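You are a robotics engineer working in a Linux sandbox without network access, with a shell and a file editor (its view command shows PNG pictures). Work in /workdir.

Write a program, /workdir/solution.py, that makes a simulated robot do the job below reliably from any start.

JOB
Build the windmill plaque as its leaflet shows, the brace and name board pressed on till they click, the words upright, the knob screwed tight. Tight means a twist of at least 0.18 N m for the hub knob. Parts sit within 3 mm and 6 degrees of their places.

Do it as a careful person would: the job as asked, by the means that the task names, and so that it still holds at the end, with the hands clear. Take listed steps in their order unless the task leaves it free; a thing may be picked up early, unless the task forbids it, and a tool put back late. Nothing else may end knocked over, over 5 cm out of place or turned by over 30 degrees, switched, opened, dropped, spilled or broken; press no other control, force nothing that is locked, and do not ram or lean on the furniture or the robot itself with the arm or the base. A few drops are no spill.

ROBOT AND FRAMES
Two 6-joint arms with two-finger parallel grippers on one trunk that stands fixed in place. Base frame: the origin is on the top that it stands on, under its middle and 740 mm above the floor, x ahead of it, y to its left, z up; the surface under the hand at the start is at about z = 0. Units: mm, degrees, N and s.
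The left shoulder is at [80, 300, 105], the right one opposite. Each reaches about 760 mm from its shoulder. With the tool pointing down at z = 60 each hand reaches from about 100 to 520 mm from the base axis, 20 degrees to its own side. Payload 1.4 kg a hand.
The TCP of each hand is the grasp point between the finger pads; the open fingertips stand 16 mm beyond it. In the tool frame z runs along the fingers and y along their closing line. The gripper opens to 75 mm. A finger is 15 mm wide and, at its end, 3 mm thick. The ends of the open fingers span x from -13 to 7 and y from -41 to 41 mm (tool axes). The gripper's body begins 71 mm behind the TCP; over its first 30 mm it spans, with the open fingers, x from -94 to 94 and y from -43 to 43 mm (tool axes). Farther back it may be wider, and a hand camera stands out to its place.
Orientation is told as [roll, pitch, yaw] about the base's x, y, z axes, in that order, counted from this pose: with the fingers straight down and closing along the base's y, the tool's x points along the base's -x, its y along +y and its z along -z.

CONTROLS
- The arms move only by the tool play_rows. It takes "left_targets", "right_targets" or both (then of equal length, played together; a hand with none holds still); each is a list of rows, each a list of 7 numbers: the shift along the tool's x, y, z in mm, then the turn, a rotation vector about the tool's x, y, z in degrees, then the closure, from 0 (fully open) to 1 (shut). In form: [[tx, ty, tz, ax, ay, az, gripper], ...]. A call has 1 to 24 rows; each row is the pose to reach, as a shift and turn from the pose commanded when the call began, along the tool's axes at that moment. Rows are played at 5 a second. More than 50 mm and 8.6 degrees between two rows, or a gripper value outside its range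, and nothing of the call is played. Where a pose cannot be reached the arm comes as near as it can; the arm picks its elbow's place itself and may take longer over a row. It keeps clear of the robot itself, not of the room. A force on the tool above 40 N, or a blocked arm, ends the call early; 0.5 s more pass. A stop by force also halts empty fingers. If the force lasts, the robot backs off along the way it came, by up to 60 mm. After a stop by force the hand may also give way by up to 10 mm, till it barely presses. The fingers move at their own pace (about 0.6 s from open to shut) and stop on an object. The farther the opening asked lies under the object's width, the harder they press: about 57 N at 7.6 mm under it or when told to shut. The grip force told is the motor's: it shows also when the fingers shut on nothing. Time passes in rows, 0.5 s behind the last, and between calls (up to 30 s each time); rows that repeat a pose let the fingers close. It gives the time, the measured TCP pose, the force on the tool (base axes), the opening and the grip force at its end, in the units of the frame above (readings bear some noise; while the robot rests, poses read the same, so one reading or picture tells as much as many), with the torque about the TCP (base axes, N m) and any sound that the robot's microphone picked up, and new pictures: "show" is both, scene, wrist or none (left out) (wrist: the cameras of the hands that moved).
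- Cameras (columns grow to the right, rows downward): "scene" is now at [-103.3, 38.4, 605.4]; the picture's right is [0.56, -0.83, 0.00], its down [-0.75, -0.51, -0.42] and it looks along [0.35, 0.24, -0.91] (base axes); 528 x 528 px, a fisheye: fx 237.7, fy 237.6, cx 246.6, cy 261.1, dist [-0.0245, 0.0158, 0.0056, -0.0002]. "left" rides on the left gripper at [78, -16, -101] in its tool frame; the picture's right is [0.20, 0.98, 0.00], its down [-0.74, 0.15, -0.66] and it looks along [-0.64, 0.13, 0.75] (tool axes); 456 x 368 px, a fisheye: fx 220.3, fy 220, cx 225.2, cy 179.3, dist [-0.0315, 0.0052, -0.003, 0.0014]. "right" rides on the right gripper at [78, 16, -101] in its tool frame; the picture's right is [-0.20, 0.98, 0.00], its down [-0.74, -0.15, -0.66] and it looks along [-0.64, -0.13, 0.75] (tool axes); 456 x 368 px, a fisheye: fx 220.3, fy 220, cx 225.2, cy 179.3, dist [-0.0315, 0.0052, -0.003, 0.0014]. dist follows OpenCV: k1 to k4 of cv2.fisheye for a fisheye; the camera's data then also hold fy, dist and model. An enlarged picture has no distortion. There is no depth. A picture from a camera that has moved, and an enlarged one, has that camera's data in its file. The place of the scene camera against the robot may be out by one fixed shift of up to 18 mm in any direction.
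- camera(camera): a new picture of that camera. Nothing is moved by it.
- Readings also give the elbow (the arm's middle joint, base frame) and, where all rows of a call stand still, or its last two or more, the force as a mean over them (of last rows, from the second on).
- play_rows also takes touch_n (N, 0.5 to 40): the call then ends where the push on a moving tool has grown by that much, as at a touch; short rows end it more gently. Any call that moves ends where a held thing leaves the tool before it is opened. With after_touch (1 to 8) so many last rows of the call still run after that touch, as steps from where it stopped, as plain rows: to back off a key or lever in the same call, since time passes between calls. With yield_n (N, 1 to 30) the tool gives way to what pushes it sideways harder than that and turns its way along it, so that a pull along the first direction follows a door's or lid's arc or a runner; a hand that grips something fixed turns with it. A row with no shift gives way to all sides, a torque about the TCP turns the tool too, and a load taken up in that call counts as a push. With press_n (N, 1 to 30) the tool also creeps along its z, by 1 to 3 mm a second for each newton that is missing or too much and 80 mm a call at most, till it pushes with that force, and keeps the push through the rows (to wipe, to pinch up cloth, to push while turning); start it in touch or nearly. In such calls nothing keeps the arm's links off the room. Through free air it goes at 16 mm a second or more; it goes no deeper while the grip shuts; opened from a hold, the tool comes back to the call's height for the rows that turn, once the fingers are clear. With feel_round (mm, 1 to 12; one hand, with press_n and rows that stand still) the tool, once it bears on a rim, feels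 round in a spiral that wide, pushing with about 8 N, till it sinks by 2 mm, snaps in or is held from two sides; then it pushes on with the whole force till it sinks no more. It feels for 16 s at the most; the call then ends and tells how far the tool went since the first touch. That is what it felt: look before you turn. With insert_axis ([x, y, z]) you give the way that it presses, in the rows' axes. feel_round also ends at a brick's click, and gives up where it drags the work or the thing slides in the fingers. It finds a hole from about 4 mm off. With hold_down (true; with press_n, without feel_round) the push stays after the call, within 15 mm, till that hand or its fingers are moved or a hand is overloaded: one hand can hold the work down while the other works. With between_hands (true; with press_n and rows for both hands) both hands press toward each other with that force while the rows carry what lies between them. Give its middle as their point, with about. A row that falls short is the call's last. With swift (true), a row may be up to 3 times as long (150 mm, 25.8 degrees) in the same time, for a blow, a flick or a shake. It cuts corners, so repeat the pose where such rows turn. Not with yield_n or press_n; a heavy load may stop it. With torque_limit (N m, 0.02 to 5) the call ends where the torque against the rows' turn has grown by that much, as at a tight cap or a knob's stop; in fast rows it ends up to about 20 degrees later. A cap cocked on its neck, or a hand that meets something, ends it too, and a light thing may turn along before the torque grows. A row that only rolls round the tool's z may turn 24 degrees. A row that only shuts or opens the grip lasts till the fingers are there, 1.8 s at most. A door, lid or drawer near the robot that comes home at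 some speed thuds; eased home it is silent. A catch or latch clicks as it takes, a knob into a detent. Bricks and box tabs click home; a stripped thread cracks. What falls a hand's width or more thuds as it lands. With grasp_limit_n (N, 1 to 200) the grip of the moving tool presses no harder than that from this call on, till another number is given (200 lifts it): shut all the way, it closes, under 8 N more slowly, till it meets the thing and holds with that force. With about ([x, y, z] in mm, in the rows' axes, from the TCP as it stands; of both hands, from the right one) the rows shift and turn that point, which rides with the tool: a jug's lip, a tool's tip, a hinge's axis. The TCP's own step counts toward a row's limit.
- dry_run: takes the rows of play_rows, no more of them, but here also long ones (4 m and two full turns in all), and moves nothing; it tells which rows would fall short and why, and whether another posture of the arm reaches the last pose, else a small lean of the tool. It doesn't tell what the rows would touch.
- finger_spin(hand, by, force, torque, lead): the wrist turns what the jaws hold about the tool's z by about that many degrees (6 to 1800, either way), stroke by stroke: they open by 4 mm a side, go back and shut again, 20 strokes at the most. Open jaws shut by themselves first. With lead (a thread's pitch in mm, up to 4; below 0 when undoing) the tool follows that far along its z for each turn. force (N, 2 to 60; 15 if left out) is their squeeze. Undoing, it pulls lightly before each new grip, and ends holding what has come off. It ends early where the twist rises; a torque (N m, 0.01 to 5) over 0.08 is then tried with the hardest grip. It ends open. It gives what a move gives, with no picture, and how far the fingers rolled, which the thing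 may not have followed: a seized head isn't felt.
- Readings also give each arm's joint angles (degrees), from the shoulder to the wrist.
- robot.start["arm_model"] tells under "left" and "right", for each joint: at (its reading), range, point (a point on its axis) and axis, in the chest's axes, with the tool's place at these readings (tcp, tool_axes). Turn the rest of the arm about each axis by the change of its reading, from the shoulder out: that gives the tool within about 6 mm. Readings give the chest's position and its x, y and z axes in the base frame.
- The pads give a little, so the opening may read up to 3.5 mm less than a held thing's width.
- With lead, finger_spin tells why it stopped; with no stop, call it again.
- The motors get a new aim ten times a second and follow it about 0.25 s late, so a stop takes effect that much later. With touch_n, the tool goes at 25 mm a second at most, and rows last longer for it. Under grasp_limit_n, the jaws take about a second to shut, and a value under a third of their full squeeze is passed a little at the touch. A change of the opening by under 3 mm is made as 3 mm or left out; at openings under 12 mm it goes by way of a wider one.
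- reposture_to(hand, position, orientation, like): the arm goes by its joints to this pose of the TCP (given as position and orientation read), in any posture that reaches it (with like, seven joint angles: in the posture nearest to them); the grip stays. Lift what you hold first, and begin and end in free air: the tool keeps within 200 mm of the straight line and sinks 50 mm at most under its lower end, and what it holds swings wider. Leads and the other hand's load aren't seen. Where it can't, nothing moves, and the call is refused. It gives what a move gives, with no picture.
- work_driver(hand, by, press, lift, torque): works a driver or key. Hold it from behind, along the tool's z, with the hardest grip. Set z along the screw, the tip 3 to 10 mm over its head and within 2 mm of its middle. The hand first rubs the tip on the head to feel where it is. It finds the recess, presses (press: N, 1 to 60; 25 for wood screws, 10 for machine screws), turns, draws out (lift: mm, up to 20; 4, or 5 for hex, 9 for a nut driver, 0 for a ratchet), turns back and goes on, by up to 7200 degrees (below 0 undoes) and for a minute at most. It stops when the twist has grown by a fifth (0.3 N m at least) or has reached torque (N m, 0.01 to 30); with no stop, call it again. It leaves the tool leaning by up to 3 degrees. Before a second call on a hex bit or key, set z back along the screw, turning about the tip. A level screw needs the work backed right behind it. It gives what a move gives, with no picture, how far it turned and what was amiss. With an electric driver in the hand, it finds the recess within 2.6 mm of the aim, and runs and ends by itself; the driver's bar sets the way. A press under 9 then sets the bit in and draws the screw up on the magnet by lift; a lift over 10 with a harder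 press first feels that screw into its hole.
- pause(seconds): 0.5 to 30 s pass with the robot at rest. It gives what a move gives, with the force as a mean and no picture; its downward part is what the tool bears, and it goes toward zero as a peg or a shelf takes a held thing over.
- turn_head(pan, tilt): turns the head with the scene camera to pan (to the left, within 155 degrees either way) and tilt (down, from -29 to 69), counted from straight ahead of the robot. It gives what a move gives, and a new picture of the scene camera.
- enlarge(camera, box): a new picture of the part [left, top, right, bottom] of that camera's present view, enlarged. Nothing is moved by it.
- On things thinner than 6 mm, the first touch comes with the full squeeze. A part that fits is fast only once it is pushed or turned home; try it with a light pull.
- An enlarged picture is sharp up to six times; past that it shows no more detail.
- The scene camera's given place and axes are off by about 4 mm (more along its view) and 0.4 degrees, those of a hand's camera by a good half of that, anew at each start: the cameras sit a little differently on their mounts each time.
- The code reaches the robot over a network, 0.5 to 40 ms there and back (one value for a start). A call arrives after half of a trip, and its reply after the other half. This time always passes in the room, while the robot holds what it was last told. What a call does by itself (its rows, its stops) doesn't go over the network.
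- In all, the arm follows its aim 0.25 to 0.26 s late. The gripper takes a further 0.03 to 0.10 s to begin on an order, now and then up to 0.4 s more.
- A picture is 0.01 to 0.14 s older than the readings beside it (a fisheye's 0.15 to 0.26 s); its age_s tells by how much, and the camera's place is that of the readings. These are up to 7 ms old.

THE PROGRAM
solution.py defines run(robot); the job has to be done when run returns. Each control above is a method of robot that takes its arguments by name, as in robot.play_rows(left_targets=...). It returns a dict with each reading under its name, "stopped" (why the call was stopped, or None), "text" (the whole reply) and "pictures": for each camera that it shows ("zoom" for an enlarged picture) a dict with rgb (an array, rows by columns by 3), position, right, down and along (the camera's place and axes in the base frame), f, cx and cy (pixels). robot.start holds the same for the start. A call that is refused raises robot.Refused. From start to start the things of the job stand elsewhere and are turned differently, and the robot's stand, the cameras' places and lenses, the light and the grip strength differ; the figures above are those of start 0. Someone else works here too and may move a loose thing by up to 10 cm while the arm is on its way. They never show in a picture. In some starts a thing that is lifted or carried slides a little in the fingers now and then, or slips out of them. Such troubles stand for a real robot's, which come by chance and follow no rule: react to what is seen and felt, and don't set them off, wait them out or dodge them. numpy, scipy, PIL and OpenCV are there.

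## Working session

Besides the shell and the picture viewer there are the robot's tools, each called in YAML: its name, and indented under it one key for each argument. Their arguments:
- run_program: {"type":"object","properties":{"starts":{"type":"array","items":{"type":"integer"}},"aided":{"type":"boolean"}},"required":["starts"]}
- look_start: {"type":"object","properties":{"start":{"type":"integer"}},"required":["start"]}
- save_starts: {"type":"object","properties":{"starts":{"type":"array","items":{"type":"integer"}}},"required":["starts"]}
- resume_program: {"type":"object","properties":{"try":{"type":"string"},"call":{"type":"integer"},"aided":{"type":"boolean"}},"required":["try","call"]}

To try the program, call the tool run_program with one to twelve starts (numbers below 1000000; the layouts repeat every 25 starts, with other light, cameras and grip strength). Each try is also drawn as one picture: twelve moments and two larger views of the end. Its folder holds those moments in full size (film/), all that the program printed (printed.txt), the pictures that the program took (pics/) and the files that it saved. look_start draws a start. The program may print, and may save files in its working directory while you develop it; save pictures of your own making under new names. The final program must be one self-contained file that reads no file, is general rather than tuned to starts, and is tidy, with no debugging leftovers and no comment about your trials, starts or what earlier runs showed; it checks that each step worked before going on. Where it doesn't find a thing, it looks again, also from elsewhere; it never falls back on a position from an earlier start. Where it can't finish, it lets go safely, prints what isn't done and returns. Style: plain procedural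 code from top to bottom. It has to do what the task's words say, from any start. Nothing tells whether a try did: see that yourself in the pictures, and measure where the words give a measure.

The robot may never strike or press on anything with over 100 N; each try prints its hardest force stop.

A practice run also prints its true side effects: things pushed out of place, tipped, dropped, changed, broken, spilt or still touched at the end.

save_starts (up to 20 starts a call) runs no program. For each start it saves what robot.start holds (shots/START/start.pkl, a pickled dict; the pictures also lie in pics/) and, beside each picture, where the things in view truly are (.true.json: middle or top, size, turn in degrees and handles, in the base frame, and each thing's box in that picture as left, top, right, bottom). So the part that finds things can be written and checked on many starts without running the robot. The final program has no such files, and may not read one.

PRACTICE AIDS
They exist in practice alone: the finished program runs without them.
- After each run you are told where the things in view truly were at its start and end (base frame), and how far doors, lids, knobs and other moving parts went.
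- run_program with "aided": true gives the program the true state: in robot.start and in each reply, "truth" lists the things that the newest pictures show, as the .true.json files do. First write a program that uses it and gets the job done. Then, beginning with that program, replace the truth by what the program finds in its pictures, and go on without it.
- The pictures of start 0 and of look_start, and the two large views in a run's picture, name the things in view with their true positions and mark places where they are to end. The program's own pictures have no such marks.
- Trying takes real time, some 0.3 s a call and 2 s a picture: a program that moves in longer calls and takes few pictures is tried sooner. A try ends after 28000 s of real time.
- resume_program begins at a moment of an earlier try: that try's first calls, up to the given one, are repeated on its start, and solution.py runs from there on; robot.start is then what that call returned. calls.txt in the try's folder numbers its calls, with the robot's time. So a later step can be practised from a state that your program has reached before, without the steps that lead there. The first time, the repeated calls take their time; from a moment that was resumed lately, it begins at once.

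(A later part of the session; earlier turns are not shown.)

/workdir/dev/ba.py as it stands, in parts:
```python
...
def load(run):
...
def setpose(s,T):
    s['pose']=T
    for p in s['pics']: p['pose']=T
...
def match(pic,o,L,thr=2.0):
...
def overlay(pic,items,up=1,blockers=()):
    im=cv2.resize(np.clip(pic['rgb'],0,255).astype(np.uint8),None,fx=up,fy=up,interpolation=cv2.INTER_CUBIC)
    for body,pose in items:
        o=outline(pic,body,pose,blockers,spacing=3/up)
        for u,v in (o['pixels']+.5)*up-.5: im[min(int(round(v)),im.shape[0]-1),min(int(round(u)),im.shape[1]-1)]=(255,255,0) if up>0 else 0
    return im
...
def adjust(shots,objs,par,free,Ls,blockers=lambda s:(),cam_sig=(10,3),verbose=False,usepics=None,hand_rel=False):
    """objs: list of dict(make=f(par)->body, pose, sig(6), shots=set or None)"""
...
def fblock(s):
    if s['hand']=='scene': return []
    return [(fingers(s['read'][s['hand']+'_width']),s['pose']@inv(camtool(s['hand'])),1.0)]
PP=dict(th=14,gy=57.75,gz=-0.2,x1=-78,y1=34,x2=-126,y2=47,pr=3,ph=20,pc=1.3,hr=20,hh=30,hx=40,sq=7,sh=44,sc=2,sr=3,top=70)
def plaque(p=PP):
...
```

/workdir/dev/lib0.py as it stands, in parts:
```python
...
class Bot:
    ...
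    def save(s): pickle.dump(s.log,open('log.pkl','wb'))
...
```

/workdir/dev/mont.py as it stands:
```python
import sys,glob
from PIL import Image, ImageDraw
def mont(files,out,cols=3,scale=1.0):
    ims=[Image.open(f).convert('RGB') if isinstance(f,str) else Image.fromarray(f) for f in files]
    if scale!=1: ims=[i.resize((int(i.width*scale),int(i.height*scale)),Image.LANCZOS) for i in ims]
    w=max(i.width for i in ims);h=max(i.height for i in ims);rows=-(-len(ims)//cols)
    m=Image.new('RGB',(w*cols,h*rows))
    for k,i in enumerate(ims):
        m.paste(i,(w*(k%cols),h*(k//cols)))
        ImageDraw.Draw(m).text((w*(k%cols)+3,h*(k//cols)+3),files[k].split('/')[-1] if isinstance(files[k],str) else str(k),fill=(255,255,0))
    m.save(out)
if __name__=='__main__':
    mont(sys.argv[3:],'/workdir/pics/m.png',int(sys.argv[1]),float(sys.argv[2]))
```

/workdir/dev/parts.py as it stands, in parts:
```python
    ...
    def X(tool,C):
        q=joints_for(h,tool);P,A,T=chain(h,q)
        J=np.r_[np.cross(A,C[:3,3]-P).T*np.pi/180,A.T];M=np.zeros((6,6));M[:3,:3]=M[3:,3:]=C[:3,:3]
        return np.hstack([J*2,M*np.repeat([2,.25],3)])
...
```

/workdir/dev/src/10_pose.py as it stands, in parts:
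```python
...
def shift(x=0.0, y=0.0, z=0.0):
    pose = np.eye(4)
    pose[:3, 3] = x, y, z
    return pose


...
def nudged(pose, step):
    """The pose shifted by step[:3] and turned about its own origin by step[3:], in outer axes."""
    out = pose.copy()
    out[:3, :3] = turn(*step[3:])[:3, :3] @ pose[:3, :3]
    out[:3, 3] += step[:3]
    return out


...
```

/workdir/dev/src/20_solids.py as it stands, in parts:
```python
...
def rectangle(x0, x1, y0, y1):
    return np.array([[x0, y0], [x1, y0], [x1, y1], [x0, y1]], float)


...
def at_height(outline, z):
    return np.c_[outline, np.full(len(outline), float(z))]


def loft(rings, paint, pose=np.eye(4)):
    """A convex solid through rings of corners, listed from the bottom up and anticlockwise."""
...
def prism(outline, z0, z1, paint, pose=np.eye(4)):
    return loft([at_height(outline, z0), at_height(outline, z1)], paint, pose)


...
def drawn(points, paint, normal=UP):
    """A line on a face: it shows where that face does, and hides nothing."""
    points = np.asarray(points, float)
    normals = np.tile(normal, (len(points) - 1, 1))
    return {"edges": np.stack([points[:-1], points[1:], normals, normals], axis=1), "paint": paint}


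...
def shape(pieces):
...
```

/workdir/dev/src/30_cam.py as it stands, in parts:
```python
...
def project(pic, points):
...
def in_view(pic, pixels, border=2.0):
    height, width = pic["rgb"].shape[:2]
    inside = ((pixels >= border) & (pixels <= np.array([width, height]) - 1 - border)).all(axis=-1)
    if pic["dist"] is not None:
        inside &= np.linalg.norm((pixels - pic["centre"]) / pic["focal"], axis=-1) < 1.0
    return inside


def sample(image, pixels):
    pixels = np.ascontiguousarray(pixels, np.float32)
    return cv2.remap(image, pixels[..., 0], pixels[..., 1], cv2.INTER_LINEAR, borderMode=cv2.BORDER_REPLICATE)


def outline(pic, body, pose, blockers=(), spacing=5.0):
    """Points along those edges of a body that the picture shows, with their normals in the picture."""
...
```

```bash
cd /workdir/dev; cat > m8.py <<'E'
from parts import *
from mont import mont
FP=dict(a0=-7,b0=4,t0=2.5,a1=-37,b1=6,t1=5.5,z1=-14,a2=-70,b2=7,t2=20,z2=-52,i0=0,z0=16)
def mkf(w):
    def f(p):
        P=[]
        for sg in(1,-1):
            r=lambda a,b,t,z:at_height(rectangle(a,b,*sorted([sg*(w/2+p['i0']),sg*(w/2+t)])),z)
            P.append(loft([r(p['a1'],p['b1'],p['t1'],p['z1']),r(p['a0'],p['b0'],p['t0'],p['z0'])],'black'))
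            P.append(loft([r(p['a2'],p['b2'],p['t2'],p['z2']),r(p['a1'],p['b1'],p['t1'],p['z1']+.3)],'black'))
        b=shape(P)
        e=b['edges'];flat=abs(e[:,0,2]-e[:,1,2])<.01
        k=~(flat&(e[:,0,2]<10))
        for n in('edges','paint','sharp'): b[n]=b[n][k]
        return b
    return f
def CT(h):
    sg=SIDE[h];T=np.eye(4);T[:3,:3]=Rotation.from_matrix([[0.203*sg, -0.7385, -0.643], [0.9792, 0.1532*sg, 0.1332*sg], [0.0, -0.6565, 0.7543]]).as_matrix();T[:3,3]=[78,-16.2*sg,-100.5];return T
if __name__=='__main__':
  groups=[]
  for run in['008_start1','008_start2','008_start5','008_start13']:
    S=load(run)
    for h in HANDS:
        ss=[s for s in S if s['hand']==h]
        groups.append(dict(hand=h,pics=[s['pics'][1] for s in ss],w=[s['read'][h+'_width'] for s in ss],pose=CT(h),told=CT(h)))
  par=dict(FP);free=[k for k in par if k not in('z0','z2')]
  for it,L in enumerate([16,14,12,10,10,8,8,6,6,4,4,4]):
    fr=free if it>2 else []
    n=6*len(groups)+len(fr);H=np.zeros((n,n));g=np.zeros(n);rs=[]
    for gi,G in enumerate(groups):
        for pic,w in zip(G['pics'],G['w']):
            pic['pose']=G['pose'];b=mkf(w)(par);o=outline(pic,b,np.eye(4));off,ok=match(pic,o,L)
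            ok&=~o['inner']
            wt=ok/(1+(off/max(.6,L/6))**2)/.5**2;a=o['across']*o['scale'][:,None]
            Jc=-np.c_[a,np.cross(o['points']-G['pose'][:3,3],a)*np.pi/180]
            Jp=[]
            for k in fr:
                d=(mkf(w)({**par,k:par[k]+.01})['edges'][:,:2]-b['edges'][:,:2])/.01
                Jp.append(((d[o['edge'],0]*(1-o['part'])[:,None]+d[o['edge'],1]*o['part'][:,None])*a).sum(1))
            J=np.c_[Jc,np.array(Jp).reshape(len(fr),len(off)).T];ix=np.r_[6*gi:6*gi+6,n-len(fr):n]
            H[np.ix_(ix,ix)]+=J.T@(J*wt[:,None]);g[ix]+=J.T@(wt*off);rs.append(off[ok])
        W=np.repeat([1.5,.1],3)**-2.;ix=np.r_[6*gi:6*gi+6];H[ix,ix]+=W;g[ix]+=W*gap(G['pose'],G['told'])
    ix=np.r_[n-len(fr):n];H[ix,ix]+=2
    d=np.linalg.solve(H,g)
    for gi,G in enumerate(groups): G['pose']=nudged(G['pose'],d[6*gi:6*gi+6])
    for k,x in zip(fr,d[n-len(fr):]): par[k]+=x
  print(np.median(abs(np.concatenate(rs))),{k:round(float(v),2) for k,v in par.items()})
  for G in groups: print(G['hand'],gap(G['told'],G['pose']))
  mont([overlay(G['pics'][i],[(mkf(G['w'][i])(par),np.eye(4))]) for G,i in[(groups[0],0),(groups[3],1),(groups[4],2),(groups[7],0)]],'/workdir/pics/m.png',4)
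E
python3 m8.py; cat > m9.py <<'E'
from parts import *
from mont import mont
shots=load('006_start1');cal=pickle.load(open('cal.pkl','rb'))['006_start1']
k=1.6;X,Y=np.meshgrid(np.arange(620,100,-1/k),np.arange(500,-540,-1/k),indexing='ij');P=np.stack([X,Y,0*X+9],-1)
acc=[]
for s,c in zip(shots,cal):
    if c['fit'][0]<.9: continue
    pic=s['pics'][0];pic['pose']=c['pose'];uv=project(pic,P);im=sample(pic['rgb'],uv);ok=in_view(pic,uv)&(uv[...,1]<250)&(im.max(2)>60)
    im[~ok]=np.nan;acc.append(im)
im=np.nan_to_num(np.nanmedian(acc,0)).astype(np.uint8)
for x in range(100,620,50): im[min(int((620-x)*k),im.shape[0]-1),::8]=(255,0,0)
for y in range(-500,501,50): im[::8,int((500-y)*k)]=(255,0,0)
from PIL import Image;Image.fromarray(im).save('/workdir/pics/m2.png')
E
python3 m9.py 2>/dev/null
```

```text
0.2470448762178421 {'a0': -8.28, 'b0': 4.53, 't0': 2.93, 'a1': -29.22, 'b1': 5.34, 't1': 7.69, 'z1': -13.01, 'a2': -51.69, 'b2': 5.6, 't2': 23.92, 'z2': -52.0, 'i0': 0.36, 'z0': 16.0}
left [ 0.69  0.53 -0.19  0.11 -0.03 -0.01]
right [ 1.08 -1.71 -3.33 -0.12  0.24  0.05]
left [-1.75  1.74  0.47  0.06  0.1  -0.2 ]
right [-2.24 -2.39  1.16 -0.32 -0.    0.02]
left [-1.89 -0.39 -0.09  0.09 -0.2  -0.01]
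right [-1.91 -1.98  0.58 -0.11 -0.02 -0.03]
left [-0.93 -0.84 -0.85 -0.05 -0.07 -0.03]
right [ 1.4   1.63 -0.58  0.14 -0.12 -0.03]
```

View /workdir/pics/m.png

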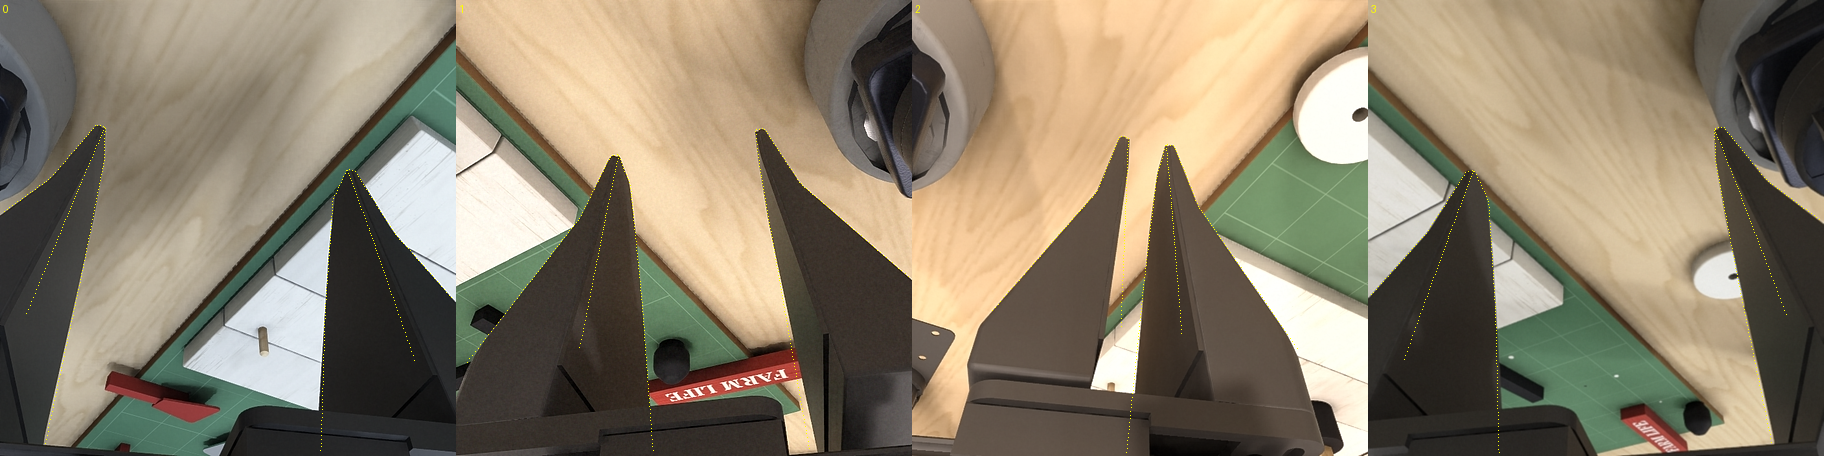

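View /workdir/pics/m2.png

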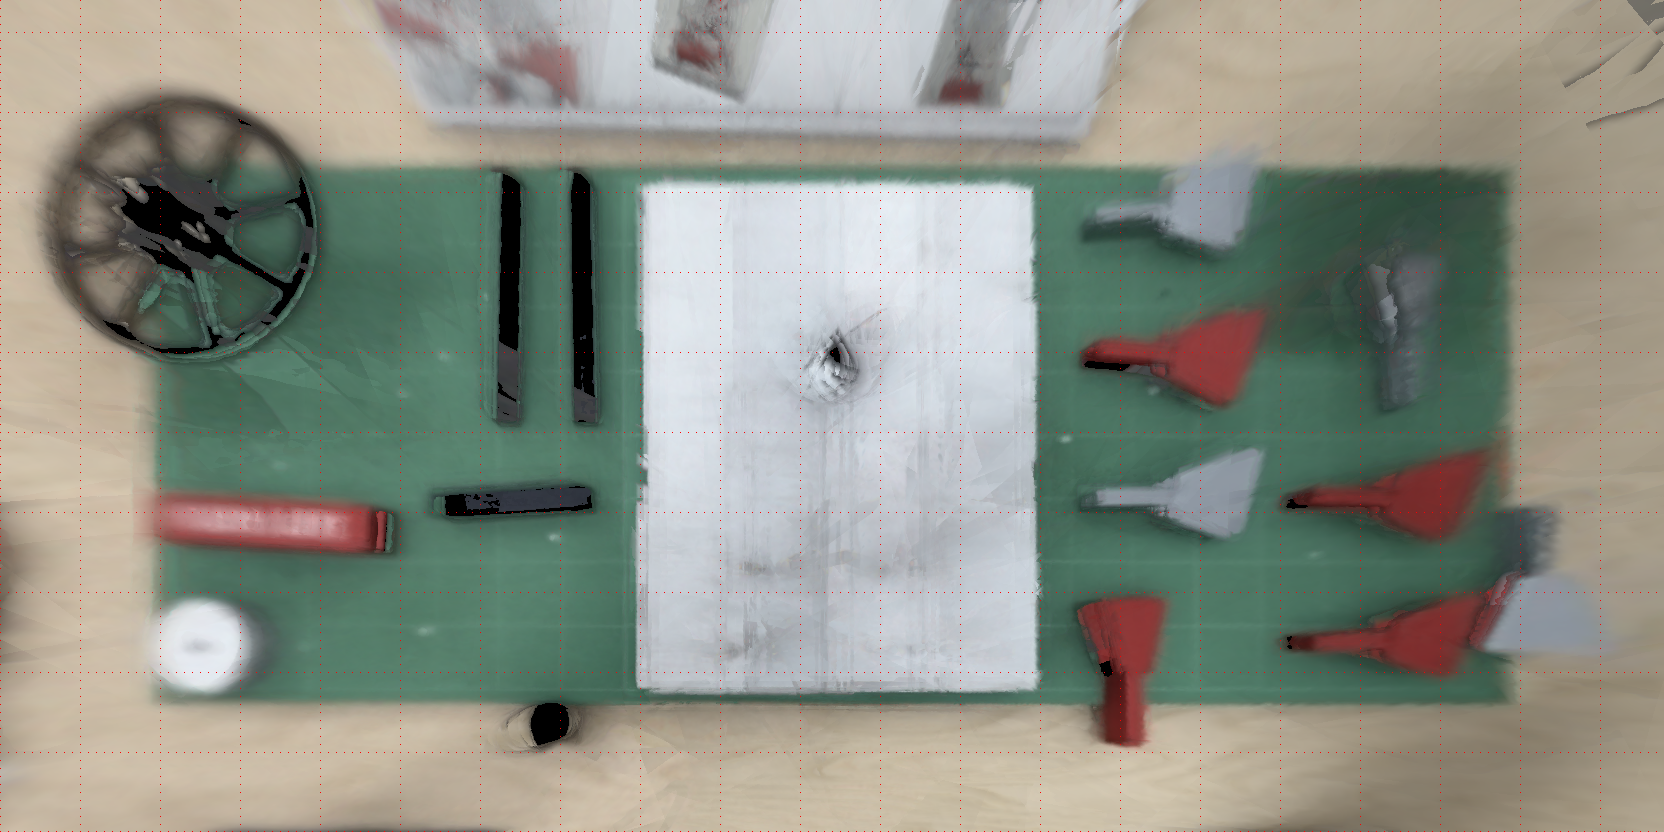

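```bash
cd /workdir/dev; grep -h -o "green project board[^}]*" -r ../shots/8/pics/*.true.json | head -1; python3 - <<'E'
import json,glob
for f in glob.glob('/workdir/shots/*/pics/*.true.json'):
    for t in json.load(open(f))['things']:
        if t['name'] not in ('pallet plaque','tower leg','slotted wheel','red windmill sail','silver windmill sail','white hub cover','tower brace','red name board','hub knob'): print(f[15:22],t)
E
cat > m9.py <<'E'
from parts import *
from mont import mont
shots=load('006_start1');cal=pickle.load(open('cal.pkl','rb'))['006_start1']
k=2;X,Y=np.meshgrid(np.arange(540,160,-1/k),np.arange(420,-460,-1/k),indexing='ij');P=np.stack([X,Y,0*X+9],-1)
acc=np.zeros(X.shape);W=np.zeros(X.shape)
for s,c in zip(shots,cal):
    if c['fit'][0]<.9: continue
    pic=s['pics'][0];pic['pose']=c['pose'];uv=project(pic,P);im=sample(pic['rgb'],uv);ok=in_view(pic,uv)&(im[...,1]>im[...,0]*1.25)
    ok=cv2.erode(ok.astype(np.uint8),np.ones((9,9)))>0
    g=im[...,0];hp=(g-cv2.GaussianBlur(g,(0,0),5));w=ok/np.linalg.norm(P-c['pose'][:3,3],axis=2)**6
    acc+=hp*w;W+=w
im=acc/(W+1e-30)
from scipy.signal import find_peaks
for ax,C in((1,X[:,0]),(0,Y[0])):
    p=im.sum(ax)/((W>0).sum(ax)+50);i,_=find_peaks(p,height=.5,distance=20);print([(float(C[j]),round(p[j],1)) for j in i])
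from PIL import Image;Image.fromarray(np.clip(128+im*12,0,255).astype(np.uint8)).resize((1320,570)).save('/workdir/pics/m2.png')
E
python3 m9.py | sed 's/np.float64//g'
```

```text
green project board", "centre": [303.0, 224.0, 5.0], "size": [860.0, 340.0, 9.0], "yaw": -90.0, "tilt": 0, "foot_top_z": [0.0, 9.0], "box": [-16, -8, 466, 193]
8/pics/ {'name': 'green project board', 'centre': [303.0, 224.0, 5.0], 'size': [860.0, 340.0, 9.0], 'yaw': -90.0, 'tilt': 0, 'foot_top_z': [0.0, 9.0], 'box': [168, 128, 411, 335]}
8/pics/ {'name': 'green project board', 'centre': [303.0, 224.0, 5.0], 'size': [860.0, 340.0, 9.0], 'yaw': -90.0, 'tilt': 0, 'foot_top_z': [0.0, 9.0], 'box': [268, -59, 466, 160]}
8/pics/ {'name': 'green project board', 'centre': [303.0, 224.0, 5.0], 'size': [860.0, 340.0, 9.0], 'yaw': -90.0, 'tilt': 0, 'foot_top_z': [0.0, 9.0], 'box': [-16, -8, 466, 193]}
[(428.0, (0.8)), (388.0, (1.1)), (348.5, (1.5)), (294.5, (0.5)), (269.5, (2.2)), (229.0, (3.3)), (189.0, (4.5))]
[(315.5, (0.6)), (299.0, (0.5)), (190.5, (8.0)), (172.0, (3.1)), (144.5, (4.7)), (126.0, (2.7)), (110.5, (3.7)), (-288.5, (0.7))]
```

View /workdir/pics/m2.png

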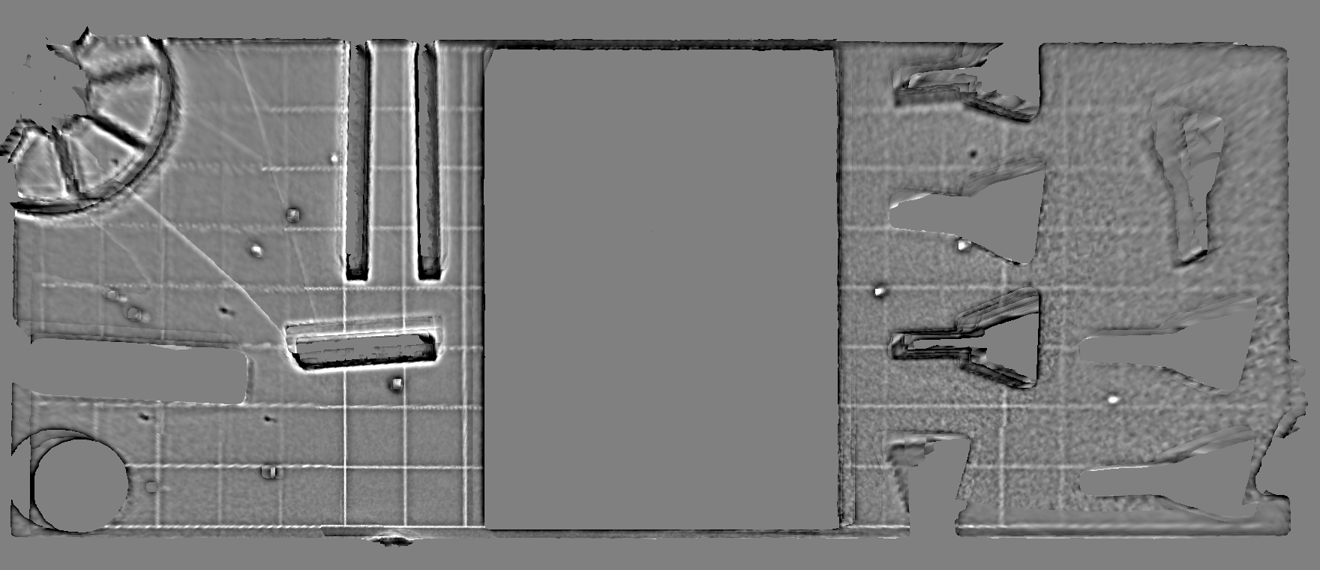

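```bash
cd /workdir/dev; cat >> parts.py <<'E'
MP=dict(mx=170,my=430,gx=160,gy0=410,pitch=40)
def mat(p):
    p={**MP,**p}
    P=[prism(rectangle(-p['mx'],p['mx'],-p['my'],p['my']),-9,0,'green')]
    for i in range(9): x=-p['gx']+i*p['pitch'];P.append(drawn([[x,-405,0],[x,405,0]],'grid'))
    for i in range(21): y=p['gy0']-i*p['pitch'];P.append(drawn([[-158,y,0],[158,y,0]],'grid'))
    return shape(P)
E
cat > m10.py <<'E'
from parts import *
from mont import mont
shots=load('006_start1');cal=pickle.load(open('cal.pkl','rb'))['006_start1']
for s,c in zip(shots,cal): setpose(s,c['pose']);s['ok']=c['fit'][0]>.88
par={**PP,**MP}
ob=[dict(make=plaque,pose=shift(340,-20,23),sig=[1e-3]*6),dict(make=mat,pose=shift(350,-20,9),sig=[1,1,1,.01,.01,.3],flat=True)]
S=[s for s in shots[:16] if s['ok']]
adjust(S,ob,par,[],[6,4,4,3],fblock,usepics=lambda i:i==1,verbose=True)
adjust(S,ob,par,['mx','gx','pitch','th'],[4,3,3],fblock,usepics=lambda i:i==1)
print(ob[1]['pose'][:3,3])
# residuals of the fisheye pictures at the poses found from the zooms
for SS in(S,):
  A=[];B=[]
  for s in SS:
    pic=s['pics'][0]
    for o_ in ob:
        o=outline(pic,o_['make'](par),o_['pose'],fblock(s)+([(plaque(par),ob[0]['pose'],1)] if o_ is ob[1] else []));off,ok=match(pic,o,4);ok&=np.isin(o['paint'],['grid','groove'])
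        d=(o['pixels']-pic['centre'])/220;r2=(d**2).sum(1);rad=(d*o['normal']).sum(1)
        A.append(np.c_[o['normal'],rad,rad*r2,rad*r2**2][ok]);B.append(off[ok])
  A=np.vstack(A);B=np.concatenate(B);w=np.ones(len(B))
  for i in range(8): x=np.linalg.lstsq(A*w[:,None],B*w,rcond=None)[0];w=1/np.sqrt(1+((B-A@x)/.3)**2)
  print(x,np.median(abs(B)),np.median(abs(B-A@x)))
mont([overlay(s['pics'][i],[(plaque(par),ob[0]['pose']),(mat(par),ob[1]['pose'])],2,fblock(s)) for s,i in((S[1],0),(S[1],1))],'/workdir/pics/m.png',2)
E
python3 m10.py
```

```text
L 6 inl 0.671 med 0.497 10513
L 4 inl 0.794 med 0.225 10508
L 4 inl 0.803 med 0.2 10471
L 3 inl 0.803 med 0.189 10498
mx=169.63(0.05), gx=159.88(0.05), pitch=40.00(0.01), th=14.41(0.04)
[349.68 -20.19   7.4 ]
[-0.21 -0.25  0.17  0.03 -0.34] 0.41996803879737854 0.338931979713881
```

View /workdir/pics/m.png

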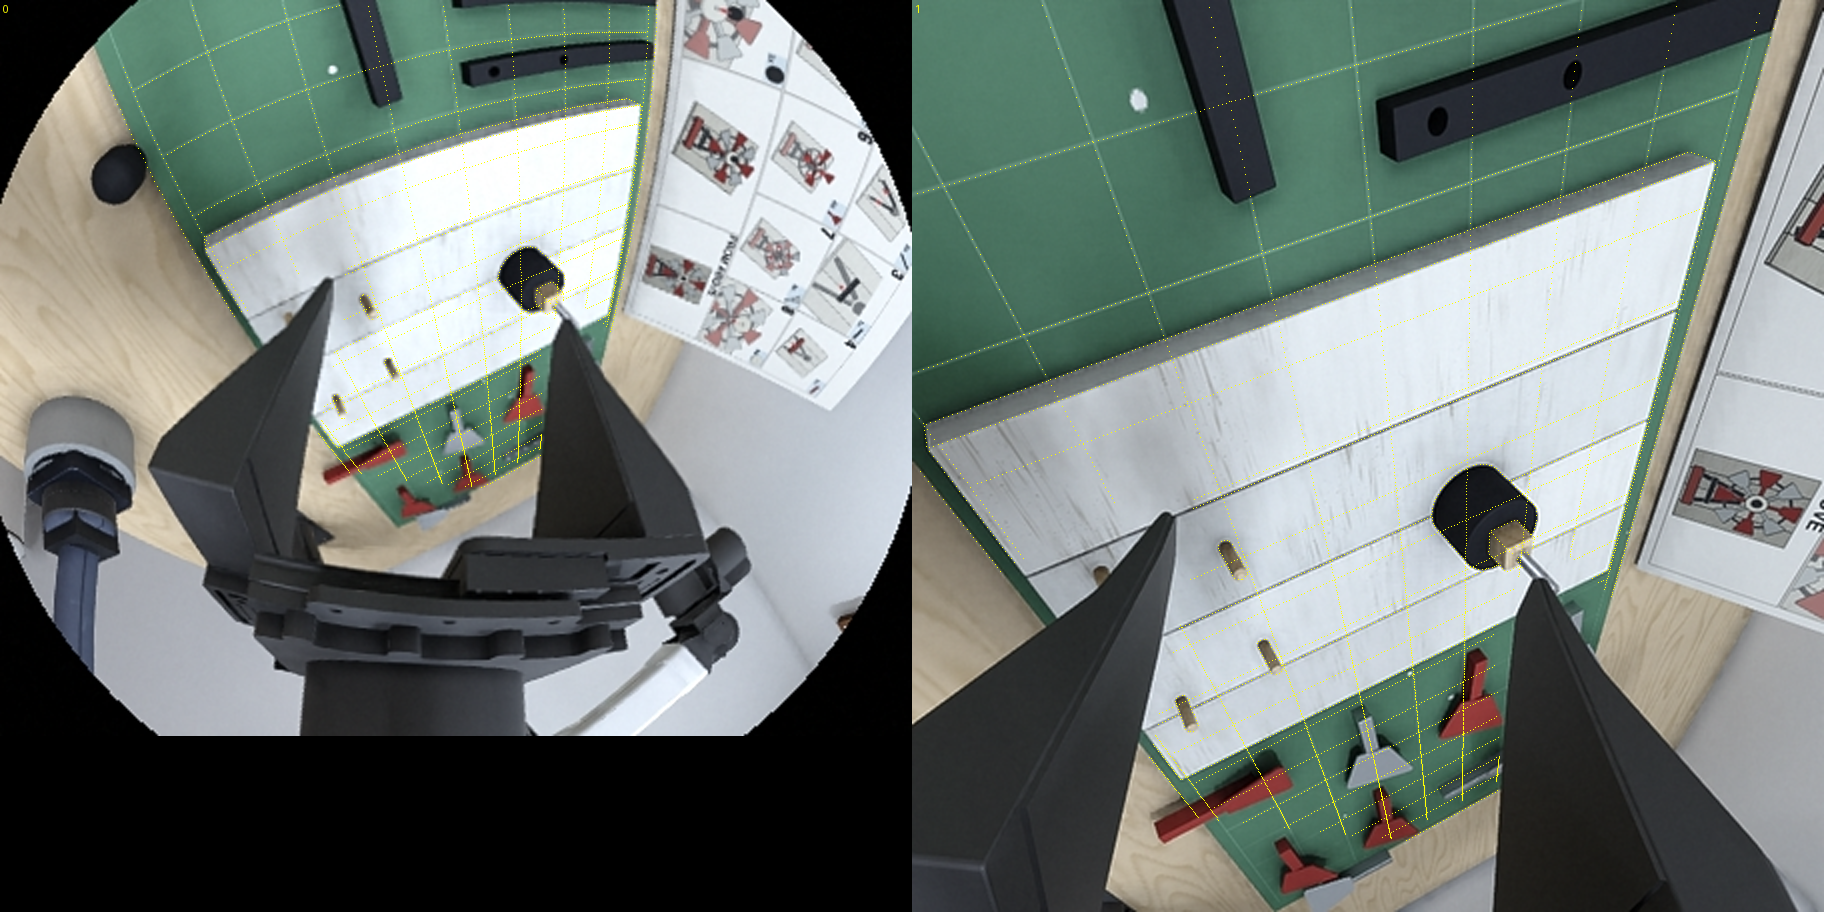

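```bash
cd /workdir; ls; ls dev dev/src runs; wc -l dev/*.py dev/src/*.py; cat dev/src/*.py
```

```text
dev
pics
runs
shots
solution.py
start0
dev:
__pycache__
ba.py
cal.pkl
k1.py
kin0.py
lib0.py
m1.py
m10.py
m2.py
m3.py
m4.py
m5.py
m6.py
m7.py
m8.py
m9.py
mont.py
parts.py
plaque.pkl
src

dev/src:
00_head.py
10_pose.py
20_solids.py
30_cam.py
40_arm.py

runs:
002_start1
003_start1
004_start1
005_start1
006_start1
006_start7
007_start1
008_start1
008_start13
008_start2
008_start5
  135 dev/ba.py
   18 dev/k1.py
   19 dev/kin0.py
   47 dev/lib0.py
   20 dev/m1.py
   23 dev/m10.py
   26 dev/m2.py
   16 dev/m3.py
   28 dev/m4.py
   19 dev/m5.py
   26 dev/m6.py
   22 dev/m7.py
   49 dev/m8.py
   16 dev/m9.py
   13 dev/mont.py
   50 dev/parts.py
    7 dev/src/00_head.py
   55 dev/src/10_pose.py
   88 dev/src/20_solids.py
   89 dev/src/30_cam.py
   46 dev/src/40_arm.py
  812 total
import itertools
import math

import cv2
import numpy as np
from scipy.spatial.transform import Rotation

# ---------------------------------------------------------------- poses (4 x 4 matrices, mm)

UP = np.array([0.0, 0.0, 1.0])


def shift(x=0.0, y=0.0, z=0.0):
    pose = np.eye(4)
    pose[:3, 3] = x, y, z
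    return pose


def turn(x=0.0, y=0.0, z=0.0):
    """The pose of a rotation vector in degrees."""
    pose = np.eye(4)
    pose[:3, :3] = cv2.Rodrigues(np.radians([x, y, z], dtype=float))[0]
    return pose


def inv(pose):
    out = np.eye(4)
    out[:3, :3] = pose[:3, :3].T
    out[:3, 3] = -pose[:3, :3].T @ pose[:3, 3]
    return out


def carry(pose, points):
    return np.asarray(points, float) @ pose[:3, :3].T + pose[:3, 3]


def nudged(pose, step):
    """The pose shifted by step[:3] and turned about its own origin by step[3:], in outer axes."""
    out = pose.copy()
    out[:3, :3] = turn(*step[3:])[:3, :3] @ pose[:3, :3]
    out[:3, 3] += step[:3]
    return out


def gap(start, end):
    """The step that nudges start onto end."""
    spin = Rotation.from_matrix(end[:3, :3] @ start[:3, :3].T).as_rotvec(degrees=True)
    return np.r_[end[:3, 3] - start[:3, 3], spin]


def heading(pose):
    return math.degrees(math.atan2(pose[1, 0], pose[0, 0]))


def lean(pose):
    return math.degrees(math.acos(np.clip(pose[2, 2], -1.0, 1.0)))


def unit(vectors):
    return vectors / (np.linalg.norm(vectors, axis=-1, keepdims=True) + 1e-12)


# ---------------------------------------------------------------- solids

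def rectangle(x0, x1, y0, y1):
    return np.array([[x0, y0], [x1, y0], [x1, y1], [x0, y1]], float)


def circle(radius, x=0.0, y=0.0, sides=32):
    angles = np.arange(sides) * 2 * np.pi / sides
    return np.c_[x + radius * np.cos(angles), y + radius * np.sin(angles)]


def at_height(outline, z):
    return np.c_[outline, np.full(len(outline), float(z))]


def loft(rings, paint, pose=np.eye(4)):
    """A convex solid through rings of corners, listed from the bottom up and anticlockwise."""
    rings = carry(pose, np.array(rings))
    ahead = np.roll(rings, -1, axis=1)
    sides = unit(np.cross(ahead[1:] - rings[:-1], rings[1:] - ahead[:-1]))
    ends = unit(np.cross(rings, ahead).sum(axis=1))
    count = rings.shape[1]
    layers = np.concatenate([np.tile(-ends[0], (1, count, 1)), sides, np.tile(ends[-1], (1, count, 1))])
    edges = [np.stack([rings, ahead, layers[:-1], layers[1:]], axis=2),
             np.stack([rings[:-1], rings[1:], sides, np.roll(sides, 1, axis=1)], axis=2)]
    normals = np.vstack([sides.reshape(-1, 3), -ends[0], ends[-1]])
    anchors = np.vstack([rings[:-1].reshape(-1, 3), rings[0, 0], rings[-1, 0]])
    return {"edges": np.vstack([e.reshape(-1, 4, 3) for e in edges]), "paint": paint,
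            "planes": np.c_[normals, (normals * anchors).sum(axis=1)], "corners": rings.reshape(-1, 3)}


def prism(outline, z0, z1, paint, pose=np.eye(4)):
    return loft([at_height(outline, z0), at_height(outline, z1)], paint, pose)


def lathe(profile, paint, x=0.0, y=0.0, sides=32):
    return loft([at_height(circle(radius, x, y, sides), z) for radius, z in profile], paint)


def drawn(points, paint, normal=UP):
    """A line on a face: it shows where that face does, and hides nothing."""
    points = np.asarray(points, float)
    normals = np.tile(normal, (len(points) - 1, 1))
    return {"edges": np.stack([points[:-1], points[1:], normals, normals], axis=1), "paint": paint}


def hoop(inner, outer, z0, z1, paint):
    """The pieces of a flat ring: its two walls' edges, and plain solids that hide what lies behind it."""
    outside = prism(circle(outer, sides=48), z0, z1, paint)["edges"]
    inside = prism(circle(inner, sides=48), z0, z1, paint)["edges"][:96]
    inside[:, 2:, :2] *= -1
    pieces = [{"edges": np.vstack([outside, inside]), "paint": paint}]
    near, far = circle(inner + 0.3, sides=24), circle(outer, sides=24)
    for i in range(24):
        piece = prism(np.array([near[i - 1], far[i - 1], far[i], near[i]]), z0, z1, paint)
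        pieces.append({**piece, "edges": piece["edges"][:0]})
    return pieces


def shape(pieces):
    edges = np.vstack([piece["edges"] for piece in pieces])
    fold = (edges[:, 2] * edges[:, 3]).sum(axis=1)
    solids = [piece for piece in pieces if "planes" in piece]
    return {"edges": edges,
            "paint": np.repeat([piece["paint"] for piece in pieces], [len(piece["edges"]) for piece in pieces]),
            "sharp": (fold < 0.5) | (fold > 0.99999),
            "solids": [piece["planes"] for piece in solids],
            "corners": [piece["corners"] for piece in solids]}


def hidden(body, pose, eye, points, margin=0.0):
    """Which points the body, grown by the margin, hides from the eye."""
    back = inv(pose)
    eye, points = carry(back, eye), carry(back, points)
    out = np.zeros(len(points), bool)
    for planes in body["solids"]:
        near = planes[:, :3] @ eye - planes[:, 3] - margin
        far = points @ planes[:, :3].T - planes[:, 3] - margin
        rows = np.flatnonzero(~out & ~((far > 0) & (near > 0)).any(axis=1))
        far = far[rows]
        with np.errstate(divide="ignore", invalid="ignore"):
            crossing = near / (near - far)
        enter = np.where(near > 0, crossing, 0.0).max(axis=1, initial=0.0)
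        leave = np.where(far > 0, crossing, 1.0).min(axis=1, initial=1.0)
        out[rows] = enter < leave
    return out


# ---------------------------------------------------------------- pictures

def picture(data):
    """A picture with its lens; "told" is the camera's pose by the readings."""
    told = np.eye(4)
    axes = np.column_stack([data["right"], data["down"], data["along"]])
    told[:3, :3] = Rotation.from_matrix(axes).as_matrix()
    told[:3, 3] = data["position"]
    rgb = np.ascontiguousarray(data["rgb"], np.float32)
    return {"rgb": rgb, "told": told, "pose": told,
            "focal": np.array([data["f"], data.get("fy", data["f"])], float),
            "centre": np.array([data["cx"], data["cy"]], float),
            "dist": np.array(data["dist"], float) if data.get("model") == "fisheye" else None}


def bend(dist, angle):
    square = angle * angle
    return angle * (1 + square * (dist[0] + square * (dist[1] + square * (dist[2] + square * dist[3]))))


def project(pic, points):
    local = carry(inv(pic["pose"]), points)
    if pic["dist"] is None:
        scale = 1 / np.maximum(local[..., 2], 1e-3)
    else:
        radius = np.hypot(local[..., 0], local[..., 1]) + 1e-9
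        scale = bend(pic["dist"], np.minimum(np.arctan2(radius, local[..., 2]), 1.5)) / radius
    return pic["centre"] + pic["focal"] * local[..., :2] * scale[..., None]


def rays(pic, pixels):
    """Unit rays through the pixels, in the camera's axes."""
    flat = (np.asarray(pixels, float) - pic["centre"]) / pic["focal"]
    if pic["dist"] is None:
        return unit(np.c_[flat, np.ones(len(flat))])
    bent = np.linalg.norm(flat, axis=1) + 1e-9
    angle = bent.copy()
    for _ in range(5):
        angle += bent - bend(pic["dist"], angle)
    return np.c_[flat * (np.sin(angle) / bent)[:, None], np.cos(angle)]


def in_view(pic, pixels, border=2.0):
    height, width = pic["rgb"].shape[:2]
    inside = ((pixels >= border) & (pixels <= np.array([width, height]) - 1 - border)).all(axis=-1)
    if pic["dist"] is not None:
        inside &= np.linalg.norm((pixels - pic["centre"]) / pic["focal"], axis=-1) < 1.0
    return inside


def sample(image, pixels):
    pixels = np.ascontiguousarray(pixels, np.float32)
    return cv2.remap(image, pixels[..., 0], pixels[..., 1], cv2.INTER_LINEAR, borderMode=cv2.BORDER_REPLICATE)


def outline(pic, body, pose, blockers=(), spacing=5.0):
    """Points along those edges of a body that the picture shows, with their normals in the picture."""
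    eye = pic["pose"][:3, 3]
    edges = body["edges"]
    facing = np.einsum("nkj,nj->nk", edges[:, 2:], unit(carry(inv(pose), eye) - edges[:, 0]))
    rim = (facing[:, 0] > 0) != (facing[:, 1] > 0)
    shown = np.flatnonzero(rim | ((facing.min(axis=1) > 0.1) & body["sharp"]))
    ends = carry(pose, edges[shown, :2])
    distance = np.linalg.norm(ends - eye, axis=2).min(axis=1)
    span = np.arccos(np.clip(np.prod(unit(ends - eye), axis=1).sum(axis=1), -1, 1)) * pic["focal"][0] / spacing
    counts = np.diff(np.r_[0, np.floor(np.cumsum(span * (distance > 10)) + 0.5)]).astype(int)
    edge = np.repeat(shown, counts)
    part = (np.arange(len(edge)) - np.repeat(np.cumsum(counts) - counts, counts) + 0.5) / np.repeat(counts, counts)
    way = edges[edge, 1] - edges[edge, 0]
    local = edges[edge, 0] + way * part[:, None]
    outward = unit(edges[edge, 2] + edges[edge, 3])
    points = carry(pose, local)
    pixels = project(pic, points)
    keep = np.flatnonzero(in_view(pic, pixels))
    keep = keep[~hidden(body, pose, eye, carry(pose, local[keep] + 0.1 * outward[keep]))]
    for other, other_pose, margin in blockers:
        keep = keep[~hidden(other, other_pose, eye, points[keep], margin)]
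    edge, local, way, points, pixels = edge[keep], local[keep], unit(way[keep]), points[keep], pixels[keep]
    across = unit(np.cross(way @ pose[:3, :3].T, points - eye))
    across *= np.where((across * (outward[keep] @ pose[:3, :3].T)).sum(axis=1) < 0, -1.0, 1.0)[:, None]
    tangent = unit(project(pic, points + 0.1 * way @ pose[:3, :3].T) - pixels)
    normal = np.c_[-tangent[:, 1], tangent[:, 0]]
    scale = ((project(pic, points + 0.1 * across) - pixels) * normal).sum(axis=1) / 0.1
    inner = ~rim[edge] | hidden(body, pose, eye, eye + (points + 0.5 * across - eye) * 3)
    return {"edge": edge, "part": part[keep], "local": local, "way": way, "points": points, "across": across,
            "pixels": pixels, "normal": normal * np.sign(scale)[:, None], "scale": np.abs(scale),
            "paint": body["paint"][edge], "inner": inner}


# ---------------------------------------------------------------- the arms' geometry

HANDS = ("left", "right")
SIDE = {"left": 1.0, "right": -1.0}
DOWN = np.diag([-1.0, 1.0, -1.0, 1.0])
# With the upper arm upright and the tool down: a point on each joint's axis, the axis, and the tool.
JOINT_POINTS = np.array([[60, 0, 64], [80, 0, 105], [80, 0, 369], [325, 0, 429], [325, 0, 355], [325, 0, 320]], float)
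JOINT_AXES = np.array([[0, 0, -1], [0, 1, 0], [0, 1, 0], [0, 1, 0], [1, 0, 0], [0, 0, 1]], float)
JOINT_ZERO = np.array([0, 0, 90, 90, 90, 0], float)
JOINT_LOW = np.array([-148, -88, 2, -88, 2, -118], float)
JOINT_HIGH = np.array([173, 118, 175, 88, 178, 118], float)
TOOL_ZERO = shift(281.0, 0.0, 188.7) @ DOWN


def chain(hand, joints):
    """The joints' points and axes, and the tool's pose, at these joint angles."""
    mirror = np.array([SIDE[hand], 1.0, SIDE[hand]])
    pose = shift(0.0, 300.0 * SIDE[hand], 0.0)
    points, axes = [], []
    for point, axis, angle in zip(JOINT_POINTS, JOINT_AXES * mirror, joints - JOINT_ZERO):
        points.append(carry(pose, point))
        axes.append(pose[:3, :3] @ axis)
        pose = pose @ shift(*point) @ turn(*(axis * angle)) @ shift(*-point)
    return np.array(points), np.array(axes), pose @ TOOL_ZERO


def joints_for(hand, tool):
    """The elbow-up joint angles for a tool pose, or None where it is too far away."""
    side = SIDE[hand]
    wrist = carry(tool, [-44.0, 0.0, -166.3]) - [60.0, 300.0 * side, 105.0]
    swing = math.atan2(wrist[1], wrist[0])
    local = turn(z=-math.degrees(swing))[:3, :3] @ tool[:3, :3] @ DOWN[:3, :3]
    pitch = math.atan2(local[0, 2], local[2, 2])
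    sway = -math.asin(np.clip(local[1, 2], -1, 1))
    roll = math.atan2(local[1, 0], local[1, 1])
    out = math.hypot(wrist[0], wrist[1]) - 20.0 + 74.0 * math.sin(pitch)
    rise = wrist[2] + 74.0 * math.cos(pitch)
    upper, fore, crook = 264.0, math.hypot(245.0, 60.0), math.atan2(60.0, 245.0)
    span = math.hypot(out, rise)
    if not 40.0 < span < upper + fore:
        return None
    shoulder = math.atan2(out, rise) - math.acos((upper ** 2 + span ** 2 - fore ** 2) / (2 * upper * span))
    elbow = math.acos((span ** 2 - upper ** 2 - fore ** 2) / (2 * upper * fore)) + crook - math.pi / 2
    return JOINT_ZERO + np.degrees([-side * swing, shoulder, elbow, pitch - shoulder - elbow, side * sway, side * roll])
```

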